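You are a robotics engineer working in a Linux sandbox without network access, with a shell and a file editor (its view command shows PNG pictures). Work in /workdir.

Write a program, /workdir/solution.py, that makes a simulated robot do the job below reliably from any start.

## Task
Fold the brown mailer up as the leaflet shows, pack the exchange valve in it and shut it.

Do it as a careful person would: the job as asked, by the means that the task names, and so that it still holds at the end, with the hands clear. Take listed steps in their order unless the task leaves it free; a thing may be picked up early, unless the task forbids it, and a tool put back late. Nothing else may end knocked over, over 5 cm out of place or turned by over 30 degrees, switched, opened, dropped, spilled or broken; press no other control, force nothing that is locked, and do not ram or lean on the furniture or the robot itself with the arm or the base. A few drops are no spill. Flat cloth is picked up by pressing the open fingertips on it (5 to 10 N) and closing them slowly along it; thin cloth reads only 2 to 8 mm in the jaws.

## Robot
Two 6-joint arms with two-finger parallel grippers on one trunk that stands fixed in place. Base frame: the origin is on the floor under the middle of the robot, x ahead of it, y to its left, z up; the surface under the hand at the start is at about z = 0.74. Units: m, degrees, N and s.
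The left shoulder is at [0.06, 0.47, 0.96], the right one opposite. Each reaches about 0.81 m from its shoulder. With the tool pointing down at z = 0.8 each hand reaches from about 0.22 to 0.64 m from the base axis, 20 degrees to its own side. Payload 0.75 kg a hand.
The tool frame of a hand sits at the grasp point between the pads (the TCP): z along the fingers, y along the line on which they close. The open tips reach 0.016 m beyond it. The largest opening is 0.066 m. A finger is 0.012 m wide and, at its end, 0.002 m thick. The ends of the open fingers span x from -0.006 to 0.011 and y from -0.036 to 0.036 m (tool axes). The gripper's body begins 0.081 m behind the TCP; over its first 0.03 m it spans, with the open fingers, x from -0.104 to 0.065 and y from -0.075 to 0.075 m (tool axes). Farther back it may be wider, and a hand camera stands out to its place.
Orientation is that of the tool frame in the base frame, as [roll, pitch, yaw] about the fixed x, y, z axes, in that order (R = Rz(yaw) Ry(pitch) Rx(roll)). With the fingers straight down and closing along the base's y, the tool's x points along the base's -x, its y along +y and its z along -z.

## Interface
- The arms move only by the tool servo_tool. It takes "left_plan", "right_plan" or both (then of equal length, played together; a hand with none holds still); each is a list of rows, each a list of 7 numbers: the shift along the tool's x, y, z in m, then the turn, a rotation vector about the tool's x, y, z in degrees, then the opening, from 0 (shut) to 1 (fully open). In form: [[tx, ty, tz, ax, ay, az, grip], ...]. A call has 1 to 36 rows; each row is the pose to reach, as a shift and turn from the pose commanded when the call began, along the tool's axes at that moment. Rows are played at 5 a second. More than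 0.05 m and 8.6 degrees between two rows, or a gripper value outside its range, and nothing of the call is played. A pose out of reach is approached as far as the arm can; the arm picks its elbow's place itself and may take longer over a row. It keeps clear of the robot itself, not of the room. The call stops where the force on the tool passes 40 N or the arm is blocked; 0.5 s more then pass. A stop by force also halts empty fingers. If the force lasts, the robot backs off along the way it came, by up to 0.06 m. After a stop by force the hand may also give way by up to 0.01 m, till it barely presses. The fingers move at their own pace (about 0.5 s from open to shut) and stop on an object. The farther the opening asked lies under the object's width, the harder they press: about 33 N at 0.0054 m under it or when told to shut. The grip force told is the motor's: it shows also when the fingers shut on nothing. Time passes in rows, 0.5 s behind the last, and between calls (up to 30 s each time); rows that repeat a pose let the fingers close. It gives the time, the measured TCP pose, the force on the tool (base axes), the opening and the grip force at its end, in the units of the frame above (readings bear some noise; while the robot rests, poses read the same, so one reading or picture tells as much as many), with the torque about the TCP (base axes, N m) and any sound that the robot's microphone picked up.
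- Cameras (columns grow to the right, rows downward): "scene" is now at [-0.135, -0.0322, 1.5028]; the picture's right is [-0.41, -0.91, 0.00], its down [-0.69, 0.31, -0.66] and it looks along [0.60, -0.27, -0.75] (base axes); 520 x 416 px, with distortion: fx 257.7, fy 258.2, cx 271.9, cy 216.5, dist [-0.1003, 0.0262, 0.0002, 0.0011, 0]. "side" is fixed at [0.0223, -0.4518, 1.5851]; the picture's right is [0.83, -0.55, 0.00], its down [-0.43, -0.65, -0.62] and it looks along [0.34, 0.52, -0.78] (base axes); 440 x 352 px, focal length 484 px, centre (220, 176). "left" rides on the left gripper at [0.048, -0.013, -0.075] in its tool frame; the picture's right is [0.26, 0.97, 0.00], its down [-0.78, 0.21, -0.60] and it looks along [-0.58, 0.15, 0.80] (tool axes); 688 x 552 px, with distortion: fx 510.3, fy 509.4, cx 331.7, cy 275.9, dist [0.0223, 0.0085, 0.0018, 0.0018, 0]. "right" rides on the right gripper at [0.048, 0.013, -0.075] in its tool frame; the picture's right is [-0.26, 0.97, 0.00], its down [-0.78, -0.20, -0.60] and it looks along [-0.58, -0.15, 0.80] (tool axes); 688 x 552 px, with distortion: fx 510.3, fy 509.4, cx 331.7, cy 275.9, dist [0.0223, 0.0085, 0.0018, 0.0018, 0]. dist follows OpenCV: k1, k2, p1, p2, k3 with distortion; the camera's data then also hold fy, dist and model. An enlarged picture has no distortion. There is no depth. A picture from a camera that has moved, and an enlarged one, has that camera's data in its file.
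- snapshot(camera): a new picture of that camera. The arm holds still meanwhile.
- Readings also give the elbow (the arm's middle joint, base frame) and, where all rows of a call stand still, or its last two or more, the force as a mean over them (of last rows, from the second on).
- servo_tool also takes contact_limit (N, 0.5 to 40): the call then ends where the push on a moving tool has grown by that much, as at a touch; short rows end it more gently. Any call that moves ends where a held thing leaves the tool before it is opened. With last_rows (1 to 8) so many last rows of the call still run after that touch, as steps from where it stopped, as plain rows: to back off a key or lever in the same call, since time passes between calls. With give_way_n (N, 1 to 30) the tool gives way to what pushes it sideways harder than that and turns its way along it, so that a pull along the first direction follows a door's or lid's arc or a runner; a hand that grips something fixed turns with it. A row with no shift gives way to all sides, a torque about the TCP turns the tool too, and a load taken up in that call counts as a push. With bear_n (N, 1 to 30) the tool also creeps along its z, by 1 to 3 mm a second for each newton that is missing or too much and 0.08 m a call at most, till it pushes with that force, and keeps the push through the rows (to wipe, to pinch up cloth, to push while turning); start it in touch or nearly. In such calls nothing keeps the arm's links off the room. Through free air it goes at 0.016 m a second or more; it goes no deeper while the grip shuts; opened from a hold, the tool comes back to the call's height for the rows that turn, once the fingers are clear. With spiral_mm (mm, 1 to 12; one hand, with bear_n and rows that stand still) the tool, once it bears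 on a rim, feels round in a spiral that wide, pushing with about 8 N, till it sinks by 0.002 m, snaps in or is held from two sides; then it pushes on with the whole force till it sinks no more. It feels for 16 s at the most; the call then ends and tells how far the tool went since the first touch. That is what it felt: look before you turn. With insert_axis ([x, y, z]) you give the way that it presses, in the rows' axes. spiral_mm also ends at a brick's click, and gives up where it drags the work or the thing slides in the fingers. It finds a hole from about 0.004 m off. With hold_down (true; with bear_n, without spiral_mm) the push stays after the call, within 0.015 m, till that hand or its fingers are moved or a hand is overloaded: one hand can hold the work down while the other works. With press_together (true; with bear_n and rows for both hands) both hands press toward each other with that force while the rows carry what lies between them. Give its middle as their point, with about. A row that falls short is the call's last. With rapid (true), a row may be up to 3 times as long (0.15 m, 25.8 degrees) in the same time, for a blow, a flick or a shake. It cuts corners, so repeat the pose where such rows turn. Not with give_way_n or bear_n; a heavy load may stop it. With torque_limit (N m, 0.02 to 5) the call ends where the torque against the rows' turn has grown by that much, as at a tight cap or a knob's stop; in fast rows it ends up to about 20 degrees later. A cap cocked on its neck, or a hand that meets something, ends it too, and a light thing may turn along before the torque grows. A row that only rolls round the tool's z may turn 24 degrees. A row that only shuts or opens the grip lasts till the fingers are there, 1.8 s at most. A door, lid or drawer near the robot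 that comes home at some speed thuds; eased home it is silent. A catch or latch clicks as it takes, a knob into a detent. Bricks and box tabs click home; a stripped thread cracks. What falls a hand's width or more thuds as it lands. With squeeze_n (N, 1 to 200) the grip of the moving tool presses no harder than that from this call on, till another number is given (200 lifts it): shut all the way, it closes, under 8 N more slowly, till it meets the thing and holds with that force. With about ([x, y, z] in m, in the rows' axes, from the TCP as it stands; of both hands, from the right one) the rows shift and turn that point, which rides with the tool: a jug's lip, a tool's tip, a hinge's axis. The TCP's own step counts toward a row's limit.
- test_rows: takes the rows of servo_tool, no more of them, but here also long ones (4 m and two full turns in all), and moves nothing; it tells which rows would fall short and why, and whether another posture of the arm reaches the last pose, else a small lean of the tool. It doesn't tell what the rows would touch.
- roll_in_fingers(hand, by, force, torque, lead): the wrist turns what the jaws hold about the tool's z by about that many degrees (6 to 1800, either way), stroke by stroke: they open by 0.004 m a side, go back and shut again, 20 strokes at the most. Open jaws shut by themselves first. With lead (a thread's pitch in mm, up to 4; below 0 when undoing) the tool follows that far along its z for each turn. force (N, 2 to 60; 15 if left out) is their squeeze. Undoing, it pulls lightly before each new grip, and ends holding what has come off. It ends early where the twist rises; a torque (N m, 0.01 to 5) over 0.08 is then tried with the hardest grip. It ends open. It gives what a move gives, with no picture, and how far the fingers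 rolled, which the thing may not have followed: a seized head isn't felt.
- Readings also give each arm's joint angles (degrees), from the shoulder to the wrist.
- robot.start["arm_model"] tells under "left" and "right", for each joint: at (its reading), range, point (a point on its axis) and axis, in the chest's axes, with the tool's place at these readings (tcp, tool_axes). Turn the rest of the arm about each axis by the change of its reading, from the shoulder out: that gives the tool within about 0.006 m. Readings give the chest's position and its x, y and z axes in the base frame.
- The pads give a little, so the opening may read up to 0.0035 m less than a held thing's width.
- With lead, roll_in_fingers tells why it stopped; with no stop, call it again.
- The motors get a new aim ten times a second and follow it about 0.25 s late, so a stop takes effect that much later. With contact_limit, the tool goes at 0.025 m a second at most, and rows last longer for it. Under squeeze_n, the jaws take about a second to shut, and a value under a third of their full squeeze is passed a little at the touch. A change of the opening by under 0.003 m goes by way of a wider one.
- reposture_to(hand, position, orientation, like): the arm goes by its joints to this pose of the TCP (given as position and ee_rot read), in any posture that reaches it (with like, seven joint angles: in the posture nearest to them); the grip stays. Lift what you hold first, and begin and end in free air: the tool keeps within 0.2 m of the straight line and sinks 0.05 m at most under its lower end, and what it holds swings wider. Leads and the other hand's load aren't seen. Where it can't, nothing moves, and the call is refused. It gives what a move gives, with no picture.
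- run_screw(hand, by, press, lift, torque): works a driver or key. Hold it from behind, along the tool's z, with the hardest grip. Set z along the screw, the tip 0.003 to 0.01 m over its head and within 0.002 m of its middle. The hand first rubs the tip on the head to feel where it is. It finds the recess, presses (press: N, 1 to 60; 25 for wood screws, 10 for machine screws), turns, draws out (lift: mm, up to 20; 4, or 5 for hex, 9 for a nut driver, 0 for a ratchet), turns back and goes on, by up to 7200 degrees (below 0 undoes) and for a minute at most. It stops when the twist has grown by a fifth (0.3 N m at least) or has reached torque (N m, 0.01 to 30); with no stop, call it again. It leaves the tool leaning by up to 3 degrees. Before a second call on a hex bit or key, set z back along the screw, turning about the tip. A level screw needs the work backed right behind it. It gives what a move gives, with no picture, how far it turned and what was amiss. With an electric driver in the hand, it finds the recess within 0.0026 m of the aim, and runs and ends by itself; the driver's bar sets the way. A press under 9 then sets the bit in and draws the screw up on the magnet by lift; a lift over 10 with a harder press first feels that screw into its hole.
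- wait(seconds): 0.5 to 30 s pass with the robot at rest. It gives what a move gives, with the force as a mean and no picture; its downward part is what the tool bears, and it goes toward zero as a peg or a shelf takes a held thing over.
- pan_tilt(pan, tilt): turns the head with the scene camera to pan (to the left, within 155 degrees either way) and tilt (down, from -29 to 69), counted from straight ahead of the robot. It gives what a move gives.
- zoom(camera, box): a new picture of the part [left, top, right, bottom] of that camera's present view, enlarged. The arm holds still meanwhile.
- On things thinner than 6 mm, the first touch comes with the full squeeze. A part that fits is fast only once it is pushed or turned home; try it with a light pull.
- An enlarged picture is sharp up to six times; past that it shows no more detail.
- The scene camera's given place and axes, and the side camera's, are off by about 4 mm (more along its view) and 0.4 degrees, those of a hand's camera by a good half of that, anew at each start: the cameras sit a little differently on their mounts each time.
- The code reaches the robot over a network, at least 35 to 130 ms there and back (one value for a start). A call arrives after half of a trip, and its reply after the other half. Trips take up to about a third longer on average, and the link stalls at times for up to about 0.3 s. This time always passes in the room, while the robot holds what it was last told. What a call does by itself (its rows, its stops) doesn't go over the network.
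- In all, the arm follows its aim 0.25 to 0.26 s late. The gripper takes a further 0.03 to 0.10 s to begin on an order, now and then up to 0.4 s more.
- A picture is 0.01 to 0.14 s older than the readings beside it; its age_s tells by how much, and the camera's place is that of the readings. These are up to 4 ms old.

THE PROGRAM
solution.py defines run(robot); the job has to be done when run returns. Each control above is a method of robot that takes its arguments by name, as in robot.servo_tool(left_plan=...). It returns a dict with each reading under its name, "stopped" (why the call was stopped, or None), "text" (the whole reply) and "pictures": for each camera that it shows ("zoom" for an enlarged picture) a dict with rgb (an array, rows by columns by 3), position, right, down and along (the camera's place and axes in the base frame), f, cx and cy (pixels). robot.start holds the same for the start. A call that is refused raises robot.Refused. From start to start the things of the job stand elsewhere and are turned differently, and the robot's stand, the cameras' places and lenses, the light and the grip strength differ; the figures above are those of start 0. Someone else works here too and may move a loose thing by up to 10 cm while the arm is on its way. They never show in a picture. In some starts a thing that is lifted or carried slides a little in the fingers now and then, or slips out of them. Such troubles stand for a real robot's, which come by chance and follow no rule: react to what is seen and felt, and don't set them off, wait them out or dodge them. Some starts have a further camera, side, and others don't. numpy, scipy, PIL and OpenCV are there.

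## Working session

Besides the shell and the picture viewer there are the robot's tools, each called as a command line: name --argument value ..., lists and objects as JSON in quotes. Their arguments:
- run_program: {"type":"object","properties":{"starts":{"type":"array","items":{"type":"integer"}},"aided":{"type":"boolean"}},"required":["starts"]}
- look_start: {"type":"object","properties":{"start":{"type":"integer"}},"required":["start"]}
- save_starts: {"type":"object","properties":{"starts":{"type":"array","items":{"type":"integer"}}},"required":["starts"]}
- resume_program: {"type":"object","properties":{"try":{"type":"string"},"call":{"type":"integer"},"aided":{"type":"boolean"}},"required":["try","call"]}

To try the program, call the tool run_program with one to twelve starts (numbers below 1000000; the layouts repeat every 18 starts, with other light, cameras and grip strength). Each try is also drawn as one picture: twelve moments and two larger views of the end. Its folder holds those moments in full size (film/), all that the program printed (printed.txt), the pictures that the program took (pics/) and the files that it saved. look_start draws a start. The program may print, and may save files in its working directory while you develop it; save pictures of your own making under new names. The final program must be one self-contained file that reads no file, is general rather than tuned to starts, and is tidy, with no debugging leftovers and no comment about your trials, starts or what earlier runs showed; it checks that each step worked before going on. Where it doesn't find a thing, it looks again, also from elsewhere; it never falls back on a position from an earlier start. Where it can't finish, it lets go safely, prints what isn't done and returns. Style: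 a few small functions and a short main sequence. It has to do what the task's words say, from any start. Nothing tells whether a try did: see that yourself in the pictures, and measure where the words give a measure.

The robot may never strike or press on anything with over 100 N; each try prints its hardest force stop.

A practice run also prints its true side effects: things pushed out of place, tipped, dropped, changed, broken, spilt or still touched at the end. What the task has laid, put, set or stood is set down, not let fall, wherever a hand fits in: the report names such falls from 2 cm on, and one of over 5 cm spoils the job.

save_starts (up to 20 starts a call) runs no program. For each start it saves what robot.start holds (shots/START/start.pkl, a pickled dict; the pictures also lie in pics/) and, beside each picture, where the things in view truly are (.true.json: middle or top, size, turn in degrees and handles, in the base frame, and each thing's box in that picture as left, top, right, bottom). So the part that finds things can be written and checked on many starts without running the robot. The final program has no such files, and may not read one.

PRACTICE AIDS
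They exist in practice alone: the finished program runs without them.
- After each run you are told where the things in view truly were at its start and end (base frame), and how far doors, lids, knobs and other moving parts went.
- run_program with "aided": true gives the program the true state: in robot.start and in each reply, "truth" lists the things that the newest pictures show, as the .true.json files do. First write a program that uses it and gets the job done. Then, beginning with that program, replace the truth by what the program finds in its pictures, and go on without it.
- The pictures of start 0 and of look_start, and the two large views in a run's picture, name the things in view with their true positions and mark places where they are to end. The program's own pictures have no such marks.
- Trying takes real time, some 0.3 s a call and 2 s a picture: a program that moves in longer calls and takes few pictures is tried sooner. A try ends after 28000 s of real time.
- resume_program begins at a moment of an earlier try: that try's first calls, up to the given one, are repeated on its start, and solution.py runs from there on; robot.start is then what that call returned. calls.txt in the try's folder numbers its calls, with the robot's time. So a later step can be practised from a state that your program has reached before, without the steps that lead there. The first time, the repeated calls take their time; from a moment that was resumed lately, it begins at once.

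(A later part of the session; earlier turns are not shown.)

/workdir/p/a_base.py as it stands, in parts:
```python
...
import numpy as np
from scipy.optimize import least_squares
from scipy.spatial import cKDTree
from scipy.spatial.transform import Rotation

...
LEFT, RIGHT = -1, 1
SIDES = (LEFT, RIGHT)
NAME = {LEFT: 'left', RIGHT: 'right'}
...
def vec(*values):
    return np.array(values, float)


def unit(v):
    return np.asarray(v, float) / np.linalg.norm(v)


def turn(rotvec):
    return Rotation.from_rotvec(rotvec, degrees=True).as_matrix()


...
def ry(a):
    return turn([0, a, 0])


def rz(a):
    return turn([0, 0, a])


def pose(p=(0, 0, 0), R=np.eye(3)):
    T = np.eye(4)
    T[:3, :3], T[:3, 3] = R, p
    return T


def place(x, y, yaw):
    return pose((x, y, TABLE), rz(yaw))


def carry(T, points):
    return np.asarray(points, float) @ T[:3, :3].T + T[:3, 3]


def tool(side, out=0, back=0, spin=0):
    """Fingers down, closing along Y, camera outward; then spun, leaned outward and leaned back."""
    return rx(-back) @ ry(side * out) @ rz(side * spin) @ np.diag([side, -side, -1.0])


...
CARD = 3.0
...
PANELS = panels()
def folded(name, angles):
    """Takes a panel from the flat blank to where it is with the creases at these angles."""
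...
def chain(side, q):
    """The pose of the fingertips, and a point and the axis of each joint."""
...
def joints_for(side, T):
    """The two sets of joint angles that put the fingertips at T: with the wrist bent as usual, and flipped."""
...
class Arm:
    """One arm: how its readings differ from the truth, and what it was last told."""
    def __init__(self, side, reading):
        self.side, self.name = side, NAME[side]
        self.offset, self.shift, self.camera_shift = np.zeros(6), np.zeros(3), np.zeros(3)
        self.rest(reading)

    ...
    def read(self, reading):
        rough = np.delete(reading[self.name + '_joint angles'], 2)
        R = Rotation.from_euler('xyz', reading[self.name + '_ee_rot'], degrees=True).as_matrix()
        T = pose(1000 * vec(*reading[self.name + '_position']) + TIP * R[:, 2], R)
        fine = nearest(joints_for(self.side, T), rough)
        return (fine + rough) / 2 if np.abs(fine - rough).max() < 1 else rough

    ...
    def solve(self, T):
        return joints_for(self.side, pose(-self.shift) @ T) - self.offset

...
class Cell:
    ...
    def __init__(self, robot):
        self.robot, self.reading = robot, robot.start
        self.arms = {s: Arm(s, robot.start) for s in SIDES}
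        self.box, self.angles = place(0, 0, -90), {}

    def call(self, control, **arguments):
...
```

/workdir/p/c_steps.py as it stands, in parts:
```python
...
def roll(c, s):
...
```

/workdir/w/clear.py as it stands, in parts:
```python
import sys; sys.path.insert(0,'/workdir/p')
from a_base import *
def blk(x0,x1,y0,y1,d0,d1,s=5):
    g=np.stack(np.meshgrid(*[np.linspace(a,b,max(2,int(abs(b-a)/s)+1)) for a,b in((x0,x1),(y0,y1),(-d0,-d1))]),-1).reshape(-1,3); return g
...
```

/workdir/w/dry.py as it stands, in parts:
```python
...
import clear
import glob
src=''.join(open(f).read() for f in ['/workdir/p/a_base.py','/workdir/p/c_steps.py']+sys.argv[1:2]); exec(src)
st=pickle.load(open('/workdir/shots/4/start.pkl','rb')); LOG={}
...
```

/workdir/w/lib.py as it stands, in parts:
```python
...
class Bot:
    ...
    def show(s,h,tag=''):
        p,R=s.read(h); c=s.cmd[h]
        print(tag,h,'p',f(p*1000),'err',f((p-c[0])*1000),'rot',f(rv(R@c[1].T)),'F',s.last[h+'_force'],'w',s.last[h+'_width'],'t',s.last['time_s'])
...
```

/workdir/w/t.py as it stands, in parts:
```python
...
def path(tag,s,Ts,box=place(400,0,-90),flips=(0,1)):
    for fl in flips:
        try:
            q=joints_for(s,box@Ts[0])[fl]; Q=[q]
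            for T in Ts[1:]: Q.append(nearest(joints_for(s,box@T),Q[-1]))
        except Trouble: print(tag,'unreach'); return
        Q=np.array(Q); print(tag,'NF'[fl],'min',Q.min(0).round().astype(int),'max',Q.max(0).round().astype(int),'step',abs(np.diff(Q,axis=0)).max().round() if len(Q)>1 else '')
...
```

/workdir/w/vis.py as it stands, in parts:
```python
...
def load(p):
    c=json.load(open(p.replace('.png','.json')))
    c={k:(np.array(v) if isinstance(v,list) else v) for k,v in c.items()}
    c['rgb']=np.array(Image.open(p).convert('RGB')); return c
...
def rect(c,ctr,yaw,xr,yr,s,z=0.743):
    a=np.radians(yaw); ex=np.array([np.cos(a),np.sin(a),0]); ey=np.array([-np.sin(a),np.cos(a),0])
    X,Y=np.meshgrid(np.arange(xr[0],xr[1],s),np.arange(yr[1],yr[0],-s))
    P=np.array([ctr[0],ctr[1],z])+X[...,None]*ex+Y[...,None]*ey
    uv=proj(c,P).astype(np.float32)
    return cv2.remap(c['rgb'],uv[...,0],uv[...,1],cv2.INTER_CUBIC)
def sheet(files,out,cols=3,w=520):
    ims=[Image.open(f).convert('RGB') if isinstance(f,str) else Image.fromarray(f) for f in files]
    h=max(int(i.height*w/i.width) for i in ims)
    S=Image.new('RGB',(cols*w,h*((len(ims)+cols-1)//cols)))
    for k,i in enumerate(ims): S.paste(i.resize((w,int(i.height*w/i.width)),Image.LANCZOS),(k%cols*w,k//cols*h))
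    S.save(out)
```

View /workdir/w/a.png

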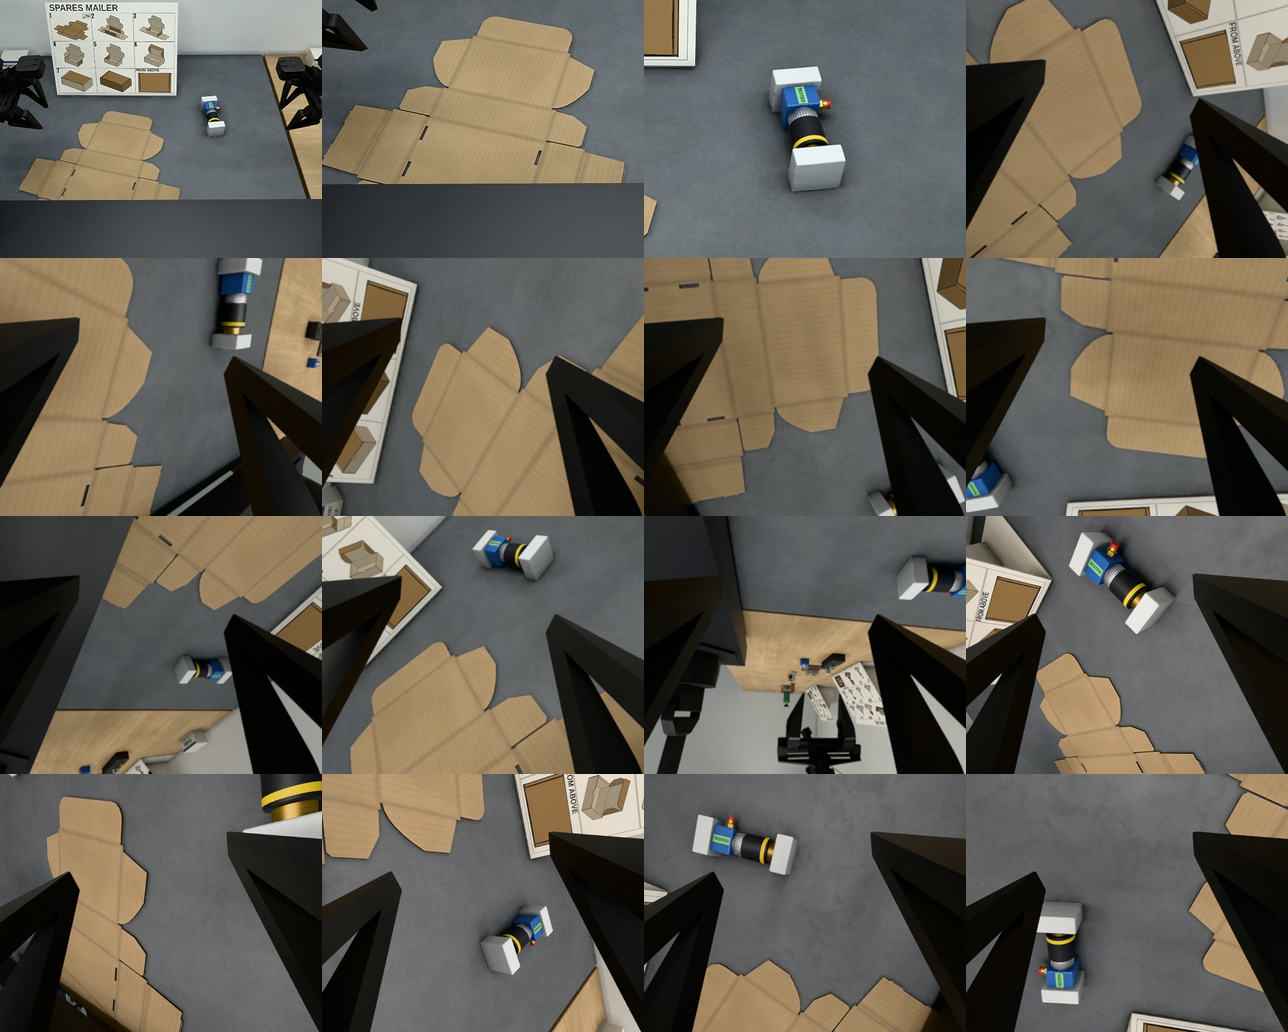

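```bash
cd /workdir; cat > w/data.py <<'E'
import pickle,glob,numpy as np
def dataset(k,run=61):
    d=f'/workdir/runs/{run:03d}_start{k}'; st,D=pickle.load(open(d+'/data.pkl','rb')); S=pickle.load(open(d+'/states.pkl','rb'))
    out=[]; it=iter(D); n=1
    while (n,'r') in S:
        r=S[n,'r']; n+=1
        if 'left_position' in r: last=r
        else: c,a,x=next(it); out.append((a['camera'],list(x['pictures'].values())[0],last))
    T={t['name']:t for t in D[0][2]['truth']}
    return st,out,T
STARTS=(0,2,4,6,7,9,12,16)
E
python - <<'E'
import sys,pickle; sys.path.insert(0,'w')
from vis import *; from data import *
ims=[]
for k in STARTS:
    st,D,T=dataset(k); v=T['exchange valve']
    im=rect(D[2][1],v['centre'],v['yaw'],(-.1,.1),(-.06,.06),.0005,.786)
    for x in range(-80,81,20): cv2.line(im,(200+2*x,0),(200+2*x,12),(255,0,0))
    ims.append(im)
sheet(ims,'w/a.png',3,400)
print([D[i][2]['left_position'] for i in (5,6)],[D[i][2]['left_ee_rot'] for i in (5,6)])
E
```

```text
[[0.2657, 0.031, 0.9306], [0.2659, 0.031, 0.9309]] [[-126.4, -14.7, -108.8], [-126.3, -14.7, -108.8]]
```

View /workdir/w/a.png

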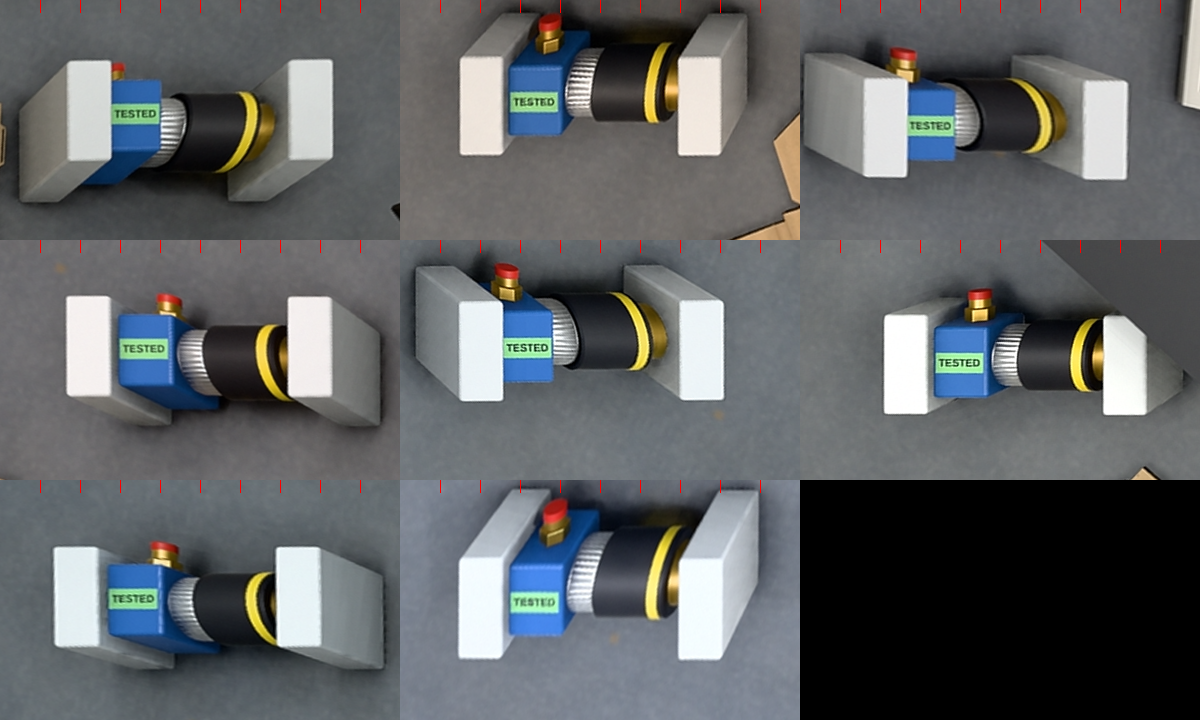

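```bash
cd /workdir; python - <<'E'
s=open('p/a_base.py').read()
s=s.replace("    return Rotation.from_rotvec(rotvec, degrees=True).as_matrix()","    return cv2.Rodrigues(np.radians(np.asarray(rotvec, float)))[0]")
s=s.replace("from scipy.optimize import least_squares\nfrom scipy.spatial import cKDTree\n","")
s=s.replace("""        self.offset, self.shift, self.camera_shift = np.zeros(6), np.zeros(3), np.zeros(3)
""","""        self.offset, self.shift = np.zeros(6), np.zeros(3)
""")
s=s.replace("""        self.box, self.angles = place(0, 0, -90), {}
""","""        self.box, self.angles, self.valve = place(360, 0, -90), dict.fromkeys(PANELS, 0.0), None
        self.head = np.eye(4)
""")
open('p/a_base.py','w').write(s)
s=open('w/clear.py').read().replace("from a_base import *","from a_base import *\nfrom scipy.spatial import cKDTree");open('w/clear.py','w').write(s)
s=open('w/dry.py').read().replace("import glob","import glob\nfrom scipy.spatial import cKDTree");open('w/dry.py','w').write(s)
E
cat > p/b_sight.py <<'E'


# ---------------------------------------------------------------- sight

SLAB_EDGE, SLAB_TOP = 180, 835      # the robot's own slab, which hides the near edge of the table
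SLOTS = [np.array([(89.6, 19), (94, 19), (94, 43.6), (89.6, 43.6)]) * (x, y) for x in SIDES for y in SIDES]
MAP_SIZE = 320


def panel_map():
    """The flat blank at two pixels to the mm: the number of the panel there, or -1."""
    numbers = np.full((4 * MAP_SIZE, 4 * MAP_SIZE), -1, np.int16)
    for number, outline in [(k, p[3]) for k, p in enumerate(PANELS.values())] + [(-1, slot) for slot in SLOTS]:
        cv2.fillPoly(numbers, [np.round(2 * (outline + MAP_SIZE)).astype(np.int32)], number)
    return numbers


PANEL_MAP = panel_map()


def panel_at(points):
    cell = np.clip(np.round(2 * (points[..., :2] + MAP_SIZE)), 0, 4 * MAP_SIZE - 1).astype(int)
    return PANEL_MAP[cell[..., 1], cell[..., 0]]


def rim():
    """Points along all edges: their panel, place, direction, outward direction and the crease they lie on."""
    names, rows = list(PANELS), []
    for own, loop in [(k, p[3]) for k, p in enumerate(PANELS.values())] + [(0, slot) for slot in SLOTS]:
        for a, b in zip(loop, np.roll(loop, -1, 0)):
            along, count = unit(b - a), round(np.linalg.norm(b - a) / 5)
            for p in a + (b - a) * (np.arange(count)[:, None] + .5) / count:
                out = along[::-1] * (1, -1)
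                out *= 1 if panel_at(p - 1.5 * out) == own else -1
                other = panel_at(p + out)
                joined = other >= 0 and PANELS[names[max(own, other)]][0] == names[min(own, other)]
                rows.append((own, p, along, out, max(own, other) if joined else 0))
    return [np.array(column) for column in zip(*rows)]


RIM_PANEL, RIM, RIM_ALONG, RIM_OUT, RIM_CREASE = rim()


class Picture:
    """A picture without distortion, and the pose of its camera in the base frame."""

    def __init__(self, data, correction=np.eye(4)):
        self.f, self.centre, rgb = data['f'], vec(data['cx'], data['cy']) - .5, np.asarray(data['rgb'])
        if 'dist' in data:
            lens = np.array([(self.f, 0, self.centre[0]), (0, self.f, self.centre[1]), (0, 0, 1)])
            rgb = cv2.undistort(rgb, lens + np.diag([0, data['fy'] - self.f, 0]), vec(*data['dist']), None, lens)
        axes = Rotation.from_matrix(np.column_stack([data['right'], data['down'], data['along']])).as_matrix()
        self.pose = pose(1000 * vec(*data['position']), axes) @ correction
        self.rgb = cv2.GaussianBlur(rgb.astype(np.float32), (0, 0), .7)
        red, _, blue = cv2.split(self.rgb)
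        brown = np.clip(((red - blue) / (red + blue + 20) - .09) / .06, 0, 1)
        self.rgb /= np.median(red[(brown == 1) & (red > 70)]) if (brown * red).max() > 70 else 160
        dark = cv2.morphologyEx((self.rgb[..., 0] < .27).astype(np.uint8), cv2.MORPH_OPEN, np.ones((7, 7)))
        clear = 1 - cv2.dilate(dark, np.ones((7, 7)))
        self.layers = np.dstack([self.rgb[..., 0], self.rgb[..., 2], brown, clear]).astype(np.float32)

    def pixels(self, points, camera):
        local = (points - camera[:3, 3]) @ camera[:3, :3]
        return self.centre + self.f * local[..., :2] / np.maximum(local[..., 2:], 1)

    def from_above(self, image, grid):
        """Samples one of the picture's layers at a grid of points in the base frame."""
        return cv2.remap(image, self.pixels(grid, self.pose).astype(np.float32), None, cv2.INTER_LINEAR)


class Outline:
    """Those of the mailer's edges that a camera would see."""

    def __init__(self, picture, camera, box, angles):
        self.picture, self.chosen = picture, slice(None)
        frames = self.frames(box, angles)
        back = np.linalg.inv(frames)
        eyes = back[:, :3] @ camera[:, 3]
        self.flat = np.c_[RIM, CARD * (eyes[RIM_PANEL, 2] > CARD / 2), np.ones(len(RIM))]
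        points = self.points(frames)
        rays = (points @ back[:, :3, :3].transpose(0, 2, 1)) + back[:, None, :3, 3] - eyes[:, None]
        part = (CARD / 2 - eyes[:, None, 2]) / (rays[..., 2] + 1e-9)
        number = np.arange(len(PANELS))[:, None]
        hidden = (panel_at(eyes[:, None] + part[..., None] * rays) == number) & (part > 0) & (part < .997)
        eye = camera[:3, 3]
        behind_slab = (eye + (points - eye) * ((SLAB_TOP - eye[2]) / (points[:, 2:] - eye[2])))[:, 0] < SLAB_EDGE + 8
        bent = np.array([abs(angles.get(name, 0)) > 35 or name == 'bottom' for name in PANELS])
        self.at = picture.pixels(points, camera)
        along, out = (picture.pixels(points + (frames[RIM_PANEL, :3, :2] @ way[..., None])[..., 0], camera) - self.at
                      for way in (RIM_ALONG, RIM_OUT))
        normal = along[:, ::-1] * (1, -1) / (np.linalg.norm(along, axis=1, keepdims=True) + 1e-9)
        normal *= np.sign((normal * out).sum(1, keepdims=True))
        self.chosen = (~(hidden & (number != RIM_PANEL)).any(0) & bent[RIM_CREASE]
                       & ~(behind_slab & (points[:, 2] < SLAB_TOP))
                       & (self.at > 3).all(1) & (self.at < vec(*picture.rgb.shape[1::-1]) - 4).all(1))
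        self.at, self.normal = self.at[self.chosen], normal[self.chosen]

    @staticmethod
    def frames(box, angles):
        return box @ np.array([folded(name, angles) for name in PANELS])

    def points(self, frames):
        return (frames[RIM_PANEL[self.chosen], :3] @ self.flat[self.chosen, :, None])[..., 0]

    def moved(self, camera, box, angles):
        """How many pixels each point moves outward when the model changes to this."""
        return ((self.picture.pixels(self.points(self.frames(box, angles)), camera) - self.at) * self.normal).sum(1)

    def search(self, reach):
        """Looks across each edge for the rim of brown card: how far out it is, how plain, and if the view is clear."""
        if not len(self.at):
            return np.zeros((3, 0))
        step = max(.5, reach / 16)
        offsets = np.arange(-round(reach / step) - 3, round(reach / step) + 4) * step
        line = cv2.remap(self.picture.layers, (self.at[:, None] + self.normal[:, None] * offsets[:, None])
                         .astype(np.float32), None, cv2.INTER_LINEAR)
        inside, outside = (line[:, 1:-5] + line[:, :-6]) / 2, (line[:, 5:-1] + line[:, 6:]) / 2
        clear = inside[..., 3] * outside[..., 3]
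        strength = np.linalg.norm((inside - outside)[..., :2], axis=2) * inside[..., 2] * clear
        if reach > 10:
            strength = (inside[..., 2] - outside[..., 2]).clip(0) * clear
        offsets = offsets[3:-3]
        best = (strength * np.exp(-(offsets / reach) ** 2)).argmax(1)[:, None]
        peak = np.take_along_axis(strength, best, 1)
        near = (strength - .6 * peak).clip(0) * (np.abs(offsets - offsets[best]) <= 3 * step) + 1e-12
        return near @ offsets / near.sum(1), peak[:, 0], clear[:, len(offsets) // 2]

    def support(self, reach=2):
        """For each point, from -1 (no edge is there) to 1 (one is); 0 where the robot is in the way."""
        _, strength, clear = self.search(reach)
        return np.clip(np.log((strength + .01) / .11), -1, 1) * clear


def fit(pictures, model, spread, reaches, x=None):
    """Changes the numbers x until the model's edges lie on those in the pictures.

    model(x) gives (camera, box, angles) for each picture; spread tells how far each number may be from zero.
    """
    x = np.zeros(len(spread)) if x is None else x
    for reach in reaches:
        outlines = [Outline(picture, *view) for picture, view in zip(pictures, model(x))]
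        gap, strength, _ = np.hstack([outline.search(reach) for outline in outlines])
        slopes = np.column_stack([np.hstack([outline.moved(*view) for outline, view in zip(outlines, model(x + d))])
                                  for d in .1 * np.eye(len(x))]) / .1
        noise, change = max(.6, reach / 5), np.zeros(len(x))
        for _ in range(4):
            weight = np.clip(strength / .25, 0, 1) ** 2 / (noise ** 2 + (gap - slopes @ change) ** 2) / 4
            change = np.linalg.solve(slopes.T * weight @ slopes + np.diag(spread ** -2),
                                     slopes.T * weight @ gap - x / spread ** 2)
        x = x + change
    return x


def agreement(pictures, views):
    """The share of the model's edges in clear view that the pictures show."""
    support = np.hstack([Outline(picture, *view).support() for picture, view in zip(pictures, views)])
    return (support > 0).sum() / max(100, (support != 0).sum())


def grid(frame, size, step, height):
    """Rows of points on a level square round a frame's origin."""
    x, y = np.meshgrid(*[np.arange(-round(size / step), round(size / step) + 1) * step] * 2)
    return carry(frame, np.dstack([x, y, np.full(x.shape, height)]))


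def match(picture, image, pattern, near, reach, step, height, yaws):
    """Where a pattern, seen from above, fits a layer of the picture best; and how well, up to 1."""
    best = (-np.inf, None)
    for yaw in yaws:
        frame = place(*near, yaw)
        points = grid(frame, reach + step * (len(pattern) // 2), step, height)
        scores = cv2.matchTemplate(picture.from_above(image, points), pattern.astype(np.float32), cv2.TM_CCORR)
        _, score, _, at = cv2.minMaxLoc(scores)
        if score > best[0]:
            best = score, frame @ pose((*(vec(*at) - len(scores) // 2) * step, 0))
    return best[1], best[0] / pattern.clip(0).sum()


def search_blank(picture):
    flat = (panel_at(grid(np.eye(4), 306, 6, 0)) >= 0).astype(np.uint8)
    pattern = 2.0 * flat - cv2.dilate(flat, np.ones((7, 7)))
    return match(picture, picture.layers[..., 2].copy(), pattern, (340, 80), 300, 6, CARD, range(-150, -29, 3))
E
cat > w/lib3.py <<'E'
import sys,glob,time,pickle; sys.path.insert(0,'/workdir/w')
exec(''.join(open(f).read() for f in ['/workdir/p/a_base.py']+sorted(glob.glob('/workdir/p/b_*.py'))))
from data import *; from vis import sheet,load
np.set_printoptions(linewidth=200,suppress=True,precision=2)
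def xyyaw(T): return vec(T[0,3],T[1,3],np.degrees(np.arctan2(T[1,0],T[0,0])))
def draw(p,view,z=1):
    im=cv2.resize(np.clip(p.rgb*180,0,255).astype(np.uint8),None,fx=z,fy=z,interpolation=cv2.INTER_CUBIC); o=Outline(p,*view)
    for u,s in zip(o.at,o.support()): cv2.circle(im,tuple(np.round(((u+.5)*z-.5)*16).astype(int)),20,(0,255,0) if s>0 else (255,0,0) if s<0 else (0,0,255),-1,cv2.LINE_AA,4)
    return im
E
cat > w/v1.py <<'E'
exec(open('/workdir/w/lib3.py').read())
ims=[]; OUT={}
for k in STARTS:
    st,D,T=dataset(k); m=T['brown mailer']; t=time.time()
    P=[Picture(D[0][1]),Picture(D[1][1])]
    B,s=search_blank(P[0]); t1=time.time()-t
    def model(x): return [(p.pose@pose(x[:3],turn(x[3:6])),B@pose((*x[6:8],0),rz(x[8])),{}) for p in P]
    x=fit(P,model,vec(4,4,6,.4,.4,.4,50,50,20),(12,8,5,3,2,2))
    V=model(x); print(k,'%.2f'%s,xyyaw(B),xyyaw(V[0][1])-(1000*m['centre'][0],1000*m['centre'][1],m['yaw']),x,[round(agreement([p],[v]),2) for p,v in zip(P,V)],[np.median(Outline(p,*v).search(3)[0]).round(2) for p,v in zip(P,V)],'%.1f %.1f'%(t1,time.time()-t))
    ims.append(draw(P[1],V[1])); OUT[k]=V[0][1],pose(x[:3],turn(x[3:6]))
sheet(ims[2:6],'w/a.png',2,640); pickle.dump(OUT,open('w/blank.pkl','wb'))
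E
python w/v1.py
```

```text
0 0.84 [290.71  -1.06 -66.  ] [-1.69  3.55  0.23] [-0.    0.05  0.28 -0.24 -0.04  0.03 -1.84 -5.08  0.23] [np.float64(1.0), np.float64(1.0)] [np.float64(-0.15), np.float64(-0.11)] 0.1 0.2
2 0.96 [368.17  69.68 -57.  ] [-1.12 -6.44 -0.24] [ 0.05 -2.48 -7.25  0.06 -0.15  0.12 -4.59  7.41 -1.24] [np.float64(1.0), np.float64(1.0)] [np.float64(-0.18), np.float64(-0.1)] 0.1 0.2
4 0.95 [322.4   17.82 -84.  ] [ 0.54 -5.53 -1.07] [-0.01 -1.   -2.85 -0.14  0.13 -0.1   2.15 -2.1  -0.07] [np.float64(1.0), np.float64(1.0)] [np.float64(-0.23), np.float64(-0.13)] 0.1 0.2
6 0.92 [ 342.63  168.55 -120.  ] [-1.13 -0.61  0.3 ] [  0.03   0.92   2.85  -0.21  -0.34   0.27   0.19 -10.    -0.7 ] [np.float64(1.0), np.float64(1.0)] [np.float64(-0.16), np.float64(-0.08)] 0.1 0.2
7 0.80 [ 281.58  232.4  -123.  ] [-1.6   2.94 -0.35] [-0.01  2.32  6.69  0.22  0.03 -0.03  1.33  0.65  0.65] [np.float64(1.0), np.float64(1.0)] [np.float64(-0.17), np.float64(-0.09)] 0.1 0.2
9 0.95 [330.84 134.55 -93.  ] [ 0.67  3.25 -0.26] [-0.06  1.31  3.76  0.23  0.27 -0.22  9.24  1.31  1.74] [np.float64(1.0), np.float64(1.0)] [np.float64(-0.24), np.float64(-0.12)] 0.1 0.2
12 0.73 [ 256.45  177.5  -102.  ] [-2.54  5.71  0.32] [ 0.06 -0.8  -2.14 -0.47 -0.38  0.3  -7.56 -8.75 -1.68] [np.float64(1.0), np.float64(1.0)] [np.float64(-0.17), np.float64(-0.11)] 0.1 0.2
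16 0.96 [403.16 102.61 -60.  ] [ 2.83 -4.05  0.06] [-0.01 -1.97 -5.57 -0.33  0.08 -0.06 -0.73 -4.58  1.06] [np.float64(1.0), np.float64(1.0)] [np.float64(-0.33), np.float64(-0.16)] 0.1 0.2
```

View /workdir/w/a.png

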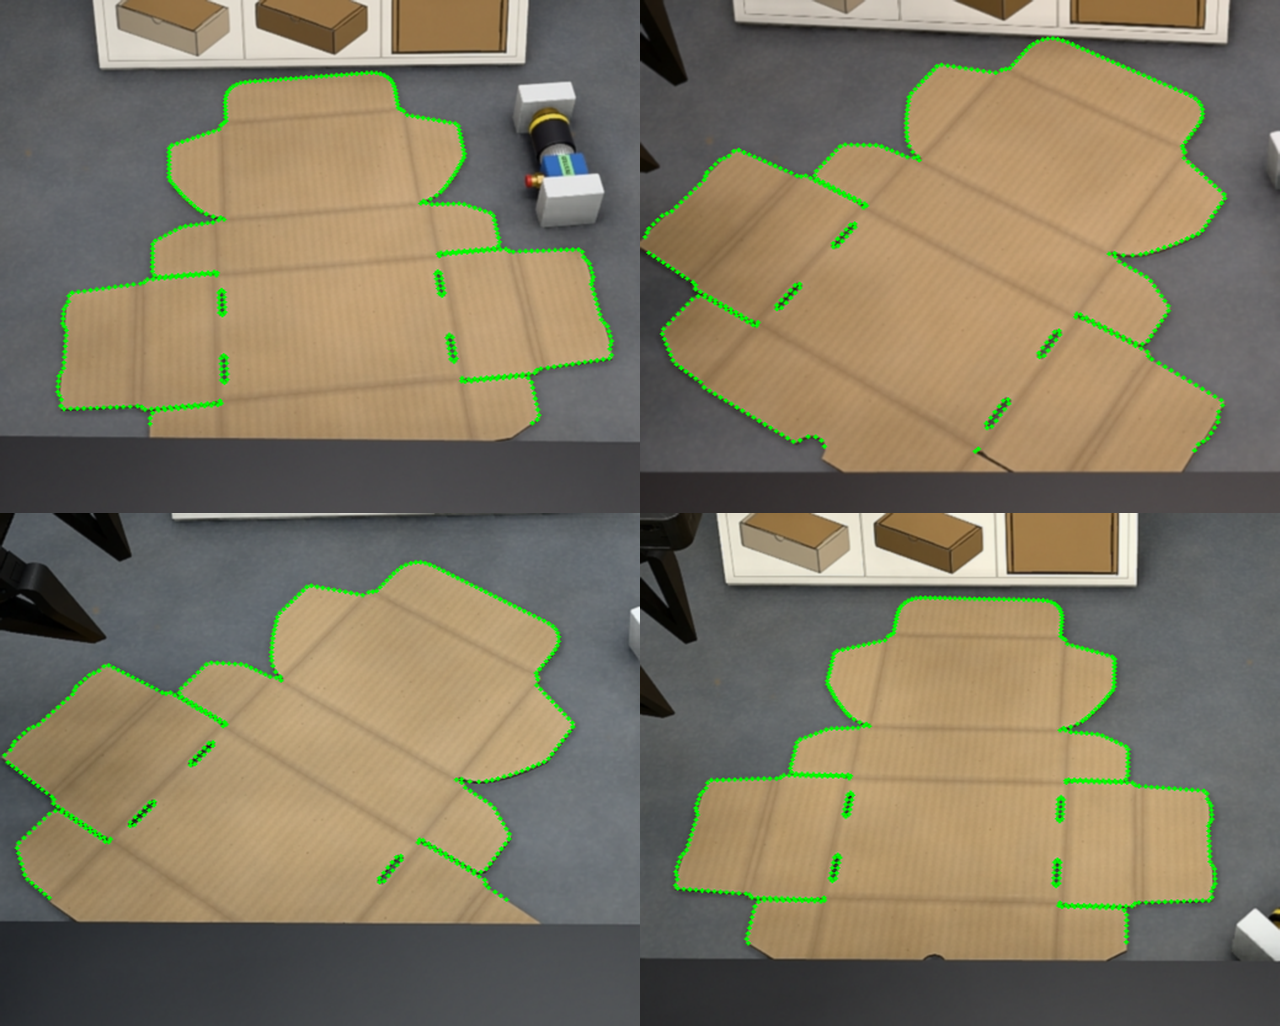

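```bash
cd /workdir; cat > w/v2.py <<'E'
exec(open('/workdir/w/lib3.py').read())
BL=pickle.load(open('w/blank.pkl','rb')); ims=[]; rs=np.random.RandomState(0)
SP=vec(2,1,1,4,4,4,8,8,4,2.5,2.5,2.5,.25,.25,.25)
F=place(400,0,-90); s=RIGHT
work=[(pose((128,0,0),tool(s,25)),0),(pose((100,-30,30),ry(10)@tool(s,0,12,90)),1),(pose((219,0,0),ry(45)@tool(s,0,0,90)),1),(pose((111,60,130),tool(s,78)),1),(pose((22,-20,0),tool(s,32,0,70)),0),(pose((40,-70,30),tool(s,0,-20)),0)]
WQ=[joints_for(s,F@T)[fl] for T,fl in work]
for k in STARTS:
    st,D,T=dataset(k); B=BL[k][0]
    for s in SIDES:
        arm=Arm(s,st); d=[(Picture(p),arm.read(r)) for n,p,r in D if n==NAME[s]]; del d[3]
        M=[np.linalg.inv(chain(s,q)[0])@p.pose for p,q in d]; P=[p for p,q in d]
        def mk(idx): return lambda x:[(pose(x[6:9])@chain(s,d[i][1]+x[:6])[0]@M[i]@pose(x[9:12],turn(x[12:])),B,{}) for i in idx]
        model=mk(range(8)); t=time.time()
        R=(90,70,50,35,24,16,10,6,4,3,2,2)
        x=fit(P,model,SP,R); t=time.time()-t
        tip=lambda x:np.array([chain(s,q+x[:6])[0][:3,3]+x[6:9] for q in WQ])
        loo=[abs(tip(fit([P[i] for i in range(8) if i!=j],mk([i for i in range(8) if i!=j]),SP,(2,2),x))-tip(x)).max() for j in range(8)]
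        basin=[abs(tip(fit(P,model,SP,R,np.r_[rs.randn(9)*SP[:9]*.7,np.zeros(6)]))-tip(x)).max()<1 for j in range(3)]
        print(k,NAME[s][0],x.round(1),'agree %.2f'%agreement(P,model(x)),'res',np.array([np.median(abs(Outline(p,*v).search(3)[0])) for p,v in zip(P,model(x))]).round(1),'loo',np.round(loo,1),sum(basin),'%.1fs'%t)
        if k==12 and s==RIGHT: ims=[draw(p,v) for p,v in zip(P,model(x))]
sheet(ims[:6],'w/a.png',3,430)
E
python w/v2.py 2>&1 | grep -v Warn
```

```text
  return _methods._mean(a, axis=axis, dtype=dtype,
  ret = ret.dtype.type(ret / rcount)
0 l [ 0.4 -0.1 -0.3 -2.1  0.5 -1.  -4.1  0.3 -1.3 -1.7 -1.  -4.6  0.2  0.   0. ] agree 1.00 res [0.4 0.3 0.5 0.2 0.2 0.4 0.4 0.5] loo [0.4 0.2 0.2 0.1 0.1 0.5 0.6 0.4] 3 0.9s
0 r [ 0.2 -0.1  0.2  0.4 -0.1 -2.2  1.4  2.2  1.   2.7  0.8  3.9  0.2 -0.  -0.1] agree 0.99 res [0.3 0.3 0.4 0.3 0.3 0.3 0.3 0.5] loo [0.5 0.1 0.1 0.1 0.1 0.4 0.3 0.3] 3 0.8s
2 l [-1.1 -0.1 -0.4  4.2  1.7  0.5  3.9 -1.4  1.5 -0.2  0.5  4.1 -0.1 -0.1 -0.1] agree 1.00 res [0.3 0.3 0.3 0.1 0.2 0.2 0.3 0.4] loo [0.3 0.7 0.2 0.1 0.1 0.3 0.4 0.2] 3 0.8s
2 r [-0.6 -0.2  0.1  1.7 -0.5 -2.3 -4.9 -7.5  0.3  0.1  0.8  3.1 -0.1 -0.1 -0.1] agree 1.00 res [0.3 0.2 0.3 0.1 0.3 0.2 0.3 0.3] loo [0.3 0.2 0.  0.  0.2 0.1 0.1 0. ] 3 0.8s
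4 l [ 3.1  0.2  0.2 -6.3 -3.9 -0.7 -2.1 -4.1  2.6  0.6  0.8  0.5  0.1 -0.3 -0.2] agree 0.87 res [0.5 1.1 0.5 0.3 0.5 0.4 0.4 0. ] loo [2.3 0.8 0.5 1.6 0.8 1.6 0.4 0.2] 2 0.8s
4 r [-0.1  0.2 -0.4 -0.9  0.2 -0.8 -3.9 -4.2 -0.3  0.7  1.   3.6  0.2  0.2  0.1] agree 1.00 res [0.8 0.3 0.6 0.5 0.3 0.7 0.5 0.5] loo [0.5 0.6 0.4 0.4 1.2 0.8 0.9 0.8] 3 0.9s
6 l [-0.2  0.5 -0.5  2.4  0.6 -1.2  2.9  4.6  3.8 -0.9  0.  -1.7  0.1  0.2  0.2] agree 1.00 res [0.5 0.6 0.3 0.2 0.3 0.3 0.5 nan] loo [0.5 0.3 0.9 0.4 0.4 1.  0.7 0. ] 3 0.8s
6 r [ 0.6 -0.1  0.7 -2.   1.3 -2.3  6.7  0.6 -0.6 -2.4  0.2  0.4  0.2  0.2  0.2] agree 0.99 res [0.2 0.5 0.3 0.6 0.5 0.4 0.3 0.4] loo [0.4 1.  0.4 0.4 0.9 0.7 0.7 0.4] 3 0.9s
7 l [-0.3 -0.3 -0.2  2.  -0.5 -0.8 -4.2  5.8 -0.4 -2.1 -3.5  8.2  0.2 -0.1 -0.1] agree 0.99 res [0.3 0.2 0.4 0.3 0.2 0.7 0.2 nan] loo [0.5 0.2 0.3 0.5 0.4 0.3 0.4 0. ] 3 0.8s
7 r [-0.5 -0.2  0.5  1.3  1.  -0.4  1.6  2.8  1.7 -0.2 -1.2 -1.6 -0.   0.   0. ] agree 0.98 res [0.4 0.2 0.4 0.3 0.1 0.3 0.2 0.3] loo [0.6 0.5 0.1 0.1 0.2 0.5 0.3 0.5] 3 0.9s
9 l [ 0.9  0.7 -0.6 -2.8 -1.1  2.5 -1.7  1.8  1.1  0.2  3.2  2.8  0.1 -0.  -0. ] agree 0.96 res [0.5 1.9 0.5 0.3 0.4 0.4 0.3 0.8] loo [2.  0.4 1.1 0.4 0.3 0.5 0.4 0.2] 3 0.9s
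9 r [ 0.2 -0.  -0.1 -0.7  0.1  2.  -0.8  3.9 -0.6 -1.1 -1.3  2.5 -0.3  0.2  0.2] agree 1.00 res [0.3 0.2 0.4 0.4 0.4 0.4 0.4 0.4] loo [0.3 0.6 0.2 0.3 0.7 0.2 0.8 0.4] 3 0.9s
12 l [-0.5  0.4 -0.2  1.3 -1.1  1.2 -6.4  5.6  3.  -0.3 -0.1 -1.3  0.3  0.2  0.1] agree 1.00 res [0.4 0.4 0.3 0.2 0.2 0.3 0.3 nan] loo [0.4 0.1 0.4 0.1 0.1 0.5 0.3 0. ] 3 0.8s
12 r [ 0.8 -0.3 -0.1 -2.8  1.4  2.7 -0.8  8.4 -3.6  2.1 -1.2  1.7 -0.1 -0.  -0. ] agree 0.99 res [0.3 0.  0.7 0.2 0.1 0.6 0.5 0.7] loo [0.6 0.3 0.5 0.2 0.1 0.3 0.3 0.3] 3 0.9s
16 l [ 1.2  0.3 -0.  -1.3 -1.9 -4.   4.7  1.9  2.4 -1.2 -1.2  1.4 -0.3 -0.4 -0.2] agree 0.98 res [0.4 0.3 0.4 0.4 0.2 0.5 0.5 0. ] loo [0.3 0.2 0.6 0.7 0.5 0.5 0.2 0. ] 3 0.9s
16 r [-0.8 -0.3 -0.5  1.2  2.2 -0.5  3.2 -3.8 -3.  -0.4 -0.3 -1.5 -0.2 -0.1 -0.1] agree 0.98 res [0.5 0.3 0.5 0.2 0.6 0.4 0.5 0.6] loo [1.  0.8 0.6 0.3 0.8 0.2 0.2 0.1] 3 0.9s
```

```bash
cd /workdir; cat > w/v3.py <<'E'
exec(open('/workdir/w/lib3.py').read())
BL=pickle.load(open('w/blank.pkl','rb')); from scipy.optimize import least_squares
SP=vec(2,1,1,4,4,4,8,8,4,2.5,2.5,2.5,.25,.25,.25); R=(90,70,50,35,24,16,10,6,4,3,2,2)
for k,s in ((4,LEFT),(9,LEFT),(4,RIGHT)):
    st,D,T=dataset(k); B=BL[k][0]
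    arm=Arm(s,st); d=[(Picture(p),arm.read(r),r) for n,p,r in D if n==NAME[s]]
    M=[np.linalg.inv(chain(s,q)[0])@p.pose for p,q,_ in d]; P=[p for p,q,_ in d]
    model=lambda x:[(pose(x[6:9])@chain(s,d[i][1]+x[:6])[0]@M[i]@pose(x[9:12],turn(x[12:])),B,{}) for i in range(9)]
    x=fit(P,model,SP,R); print(k,s,x,agreement(P,model(x)))
    x=fit(P,model,SP,(10,6,6,6,4,4,4,3,3,2,2),x); print(x,agreement(P,model(x)))
    for p,v,(_,q,r),m in zip(P,model(x),d,M):
        y=fit([p],lambda y:[(v[0]@pose(y[:3],turn(y[3:])),B,{})],vec(5,5,5,2,2,2),(8,6,4,3,2,2)); print('   ',q.round(),y,len(Outline(p,*v).at),(q-np.delete(r[NAME[s]+'_joint angles'],2)).round(1),m[:3,3])
E
python w/v3.py 2>&1 | grep -v Warn
```

```text
4 -1 [ 3.13  0.03  0.27 -6.23 -3.81 -0.66 -1.48 -3.86  2.49  0.28  0.36  1.37  0.07 -0.25 -0.18] 0.8880395683453237
[ 3.13  0.02  0.27 -6.23 -3.81 -0.66 -1.49 -3.87  2.47  0.29  0.35  1.38  0.07 -0.25 -0.18] 0.8880395683453237
    [ 35.  -5. 125. -20.  25. -90.] [-1.82  2.76  0.26  0.3   0.28  0.16] 389 [-0.  -0.   0.   0.1 -0.  -0. ] [ 47.76 -12.55 -90.2 ]
    [ 35.  15. 120. -86. -15. -54.] [-3.01  2.59  1.69 -0.23 -1.03 -0.95] 274 [-0.   0.   0.   0.1 -0.  -0.1] [ 47.99 -12.92 -89.97]
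    [  80.   15.  115.  -80.   40. -140.] [ 3.48 -3.72 -0.16 -0.47 -0.32 -0.  ] 296 [-0. -0.  0. -0.  0.  0.] [ 47.53 -12.68 -90.15]
    [  80.   15.  115.  -80.   40. -140.] [ 3.02 -3.89 -0.09 -0.65 -0.52 -0.  ] 296 [-0.  -0.   0.1 -0.   0.   0. ] [ 47.46 -12.46 -90.15]
    [ 55.  25.  71. -25.  95. -70.] [-1.08  0.28  0.73  0.11  0.14  0.07] 363 [-0.  -0.1  0.1  0.  -0.1  0. ] [ 47.19 -12.23 -90.1 ]
    [50. 30. 70. 10. 90. 25.] [-0.96 -2.33 -0.01 -0.44  0.12  0.15] 263 [ 0.  -0.1  0.1  0.  -0.  -0. ] [ 47.29 -12.83 -90.27]
    [ 85.  -5. 110. -20.  70.  10.] [-2.71 -0.82 -0.06 -0.04  0.19  0.21] 234 [-0.  -0.   0.1 -0.  -0.   0. ] [ 47.87 -12.05 -90.05]
    [ 85.  15. 120.  75. -50.  90.] [ 4.25 -1.65 -0.24 -0.21 -0.54  0.2 ] 306 [ 0.  -0.1  0.   0.  -0.   0. ] [ 47.22 -12.55 -90.48]
    [ 60.   5. 115.  31.  30. -61.] [-1.3   2.78  1.9  -0.74 -0.62  0.55] 93 [ 0.  -0.   0.1  0.1  0.  -0. ] [ 47.97 -12.22 -90.39]
9 -1 [ 0.91  0.64 -0.54 -2.8  -1.04  2.35 -1.69  1.58  1.02  1.08  3.14  2.82  0.11 -0.1  -0.05] 0.9545
[ 0.91  0.63 -0.54 -2.8  -1.04  2.34 -1.7   1.55  1.    1.11  3.15  2.83  0.11 -0.1  -0.06] 0.9545
    [ 35.  -5. 125. -20.  25. -90.] [-0.69  1.88  1.86  0.2   0.16  0.19] 310 [-0.  -0.   0.1  0.1 -0.  -0.1] [ 47.44 -13.93 -90.6 ]
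    [ 35.  15. 120. -86. -15. -54.] [-1.11  2.23  2.03  0.02 -0.44 -0.41] 187 [-0. -0.  0.  0. -0. -0.] [ 46.81 -13.23 -90.75]
    [  80.   15.  115.  -80.   40. -140.] [ 1.39 -0.52  0.53 -0.09 -0.21  0.01] 305 [ 0. -0.  0.  0. -0. -0.] [ 47.38 -12.19 -90.9 ]
    [  80.   15.  115.  -80.   40. -140.] [ 1.34 -0.58  0.55 -0.11 -0.23 -0.01] 306 [ 0. -0.  0.  0.  0. -0.] [ 47.38 -11.66 -90.98]
    [ 55.  25.  70. -25.  95. -70.] [-1.82  1.55  1.18  0.24  0.33 -0.02] 373 [-0. -0.  0.  0.  0.  0.] [ 47.28 -13.79 -90.32]
    [50. 30. 70. 10. 90. 25.] [-2.61 -1.46  0.71 -0.23  0.36  0.01] 274 [ 0.  -0.1  0.1 -0.  -0.1  0.1] [ 48.36 -12.76 -89.73]
    [ 85.  -5. 110. -20.  70.  10.] [-2.56 -0.72  0.52 -0.03  0.23  0.21] 222 [ 0.  -0.1  0.1  0.  -0.   0. ] [ 48.81 -13.34 -90.02]
    [ 85.  15. 120.  75. -50.  90.] [ 1.23 -0.08  0.74 -0.05 -0.16  0.05] 288 [-0. -0.  0.  0. -0.  0.] [ 47.07 -12.37 -91.43]
    [ 60.   5. 115.  30.  30. -60.] [-0.31  0.1  -0.45  0.03 -0.2   0.1 ] 27 [ 0.  -0.   0.1 -0.  -0.1 -0. ] [ 48.84 -13.19 -90.76]
4 1 [-0.11  0.21 -0.38 -0.95  0.25 -0.81 -3.99 -3.87  0.11  0.97  0.73  3.67  0.11  0.13  0.06] 0.9936594202898551
[-0.11  0.21 -0.38 -0.95  0.25 -0.81 -4.01 -3.85  0.11  0.98  0.71  3.68  0.11  0.13  0.06] 0.9936594202898551
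    [ 35.  -5. 125. -20.  25. -90.] [ 0.74 -0.64  0.56 -0.13 -0.06  0.38] 394 [-0.  -0.   0.   0.1 -0.  -0. ] [ 47.85  12.46 -91.21]
    [ 35.  15. 120. -84. -15. -56.] [-0.04 -0.43  0.3  -0.1   0.06  0.04] 349 [ 0.  -0.  -0.  -0.1  0.   0.1] [ 47.59  12.61 -91.2 ]
    [  80.   15.  115.  -80.   40. -140.] [ 1.56 -3.03 -0.86 -0.39 -0.31 -0.06] 219 [-0.  0.  0. -0.  0.  0.] [ 47.03  12.43 -90.91]
    [  80.   15.  115.  -80.   40. -140.] [ 1.48 -3.06 -0.71 -0.44 -0.2  -0.1 ] 219 [-0. -0.  0.  0.  0.  0.] [ 47.16  12.56 -90.99]
    [ 55.  25.  70. -25.  95. -70.] [-1.48 -0.55 -0.43  0.04  0.22 -0.12] 301 [-0.  -0.   0.   0.1 -0.   0. ] [ 47.59  12.99 -90.74]
    [50. 30. 70. 10. 90. 25.] [-0.26  0.13 -0.24 -0.02  0.03 -0.14] 248 [-0.  -0.1  0.1  0.  -0.1 -0. ] [ 47.82  12.9  -90.96]
    [ 85.  -5. 110. -20.  70.  10.] [-0.45 -0.1  -0.05  0.07  0.18  0.21] 359 [ 0.  -0.   0.  -0.  -0.1  0.1] [ 47.93  12.44 -90.74]
    [ 85.  15. 120.  74. -50.  90.] [ 0.8  -2.42  0.36 -0.3  -0.14 -0.1 ] 301 [-0.  -0.   0.   0.1 -0.  -0. ] [ 47.23  12.99 -91.22]
    [ 60.   5. 115.  30.  30. -60.] [ 0.43 -0.45 -0.2  -0.15 -0.12  0.06] 187 [-0. -0.  0.  0. -0.  0.] [ 47.93  12.73 -91.12]
```

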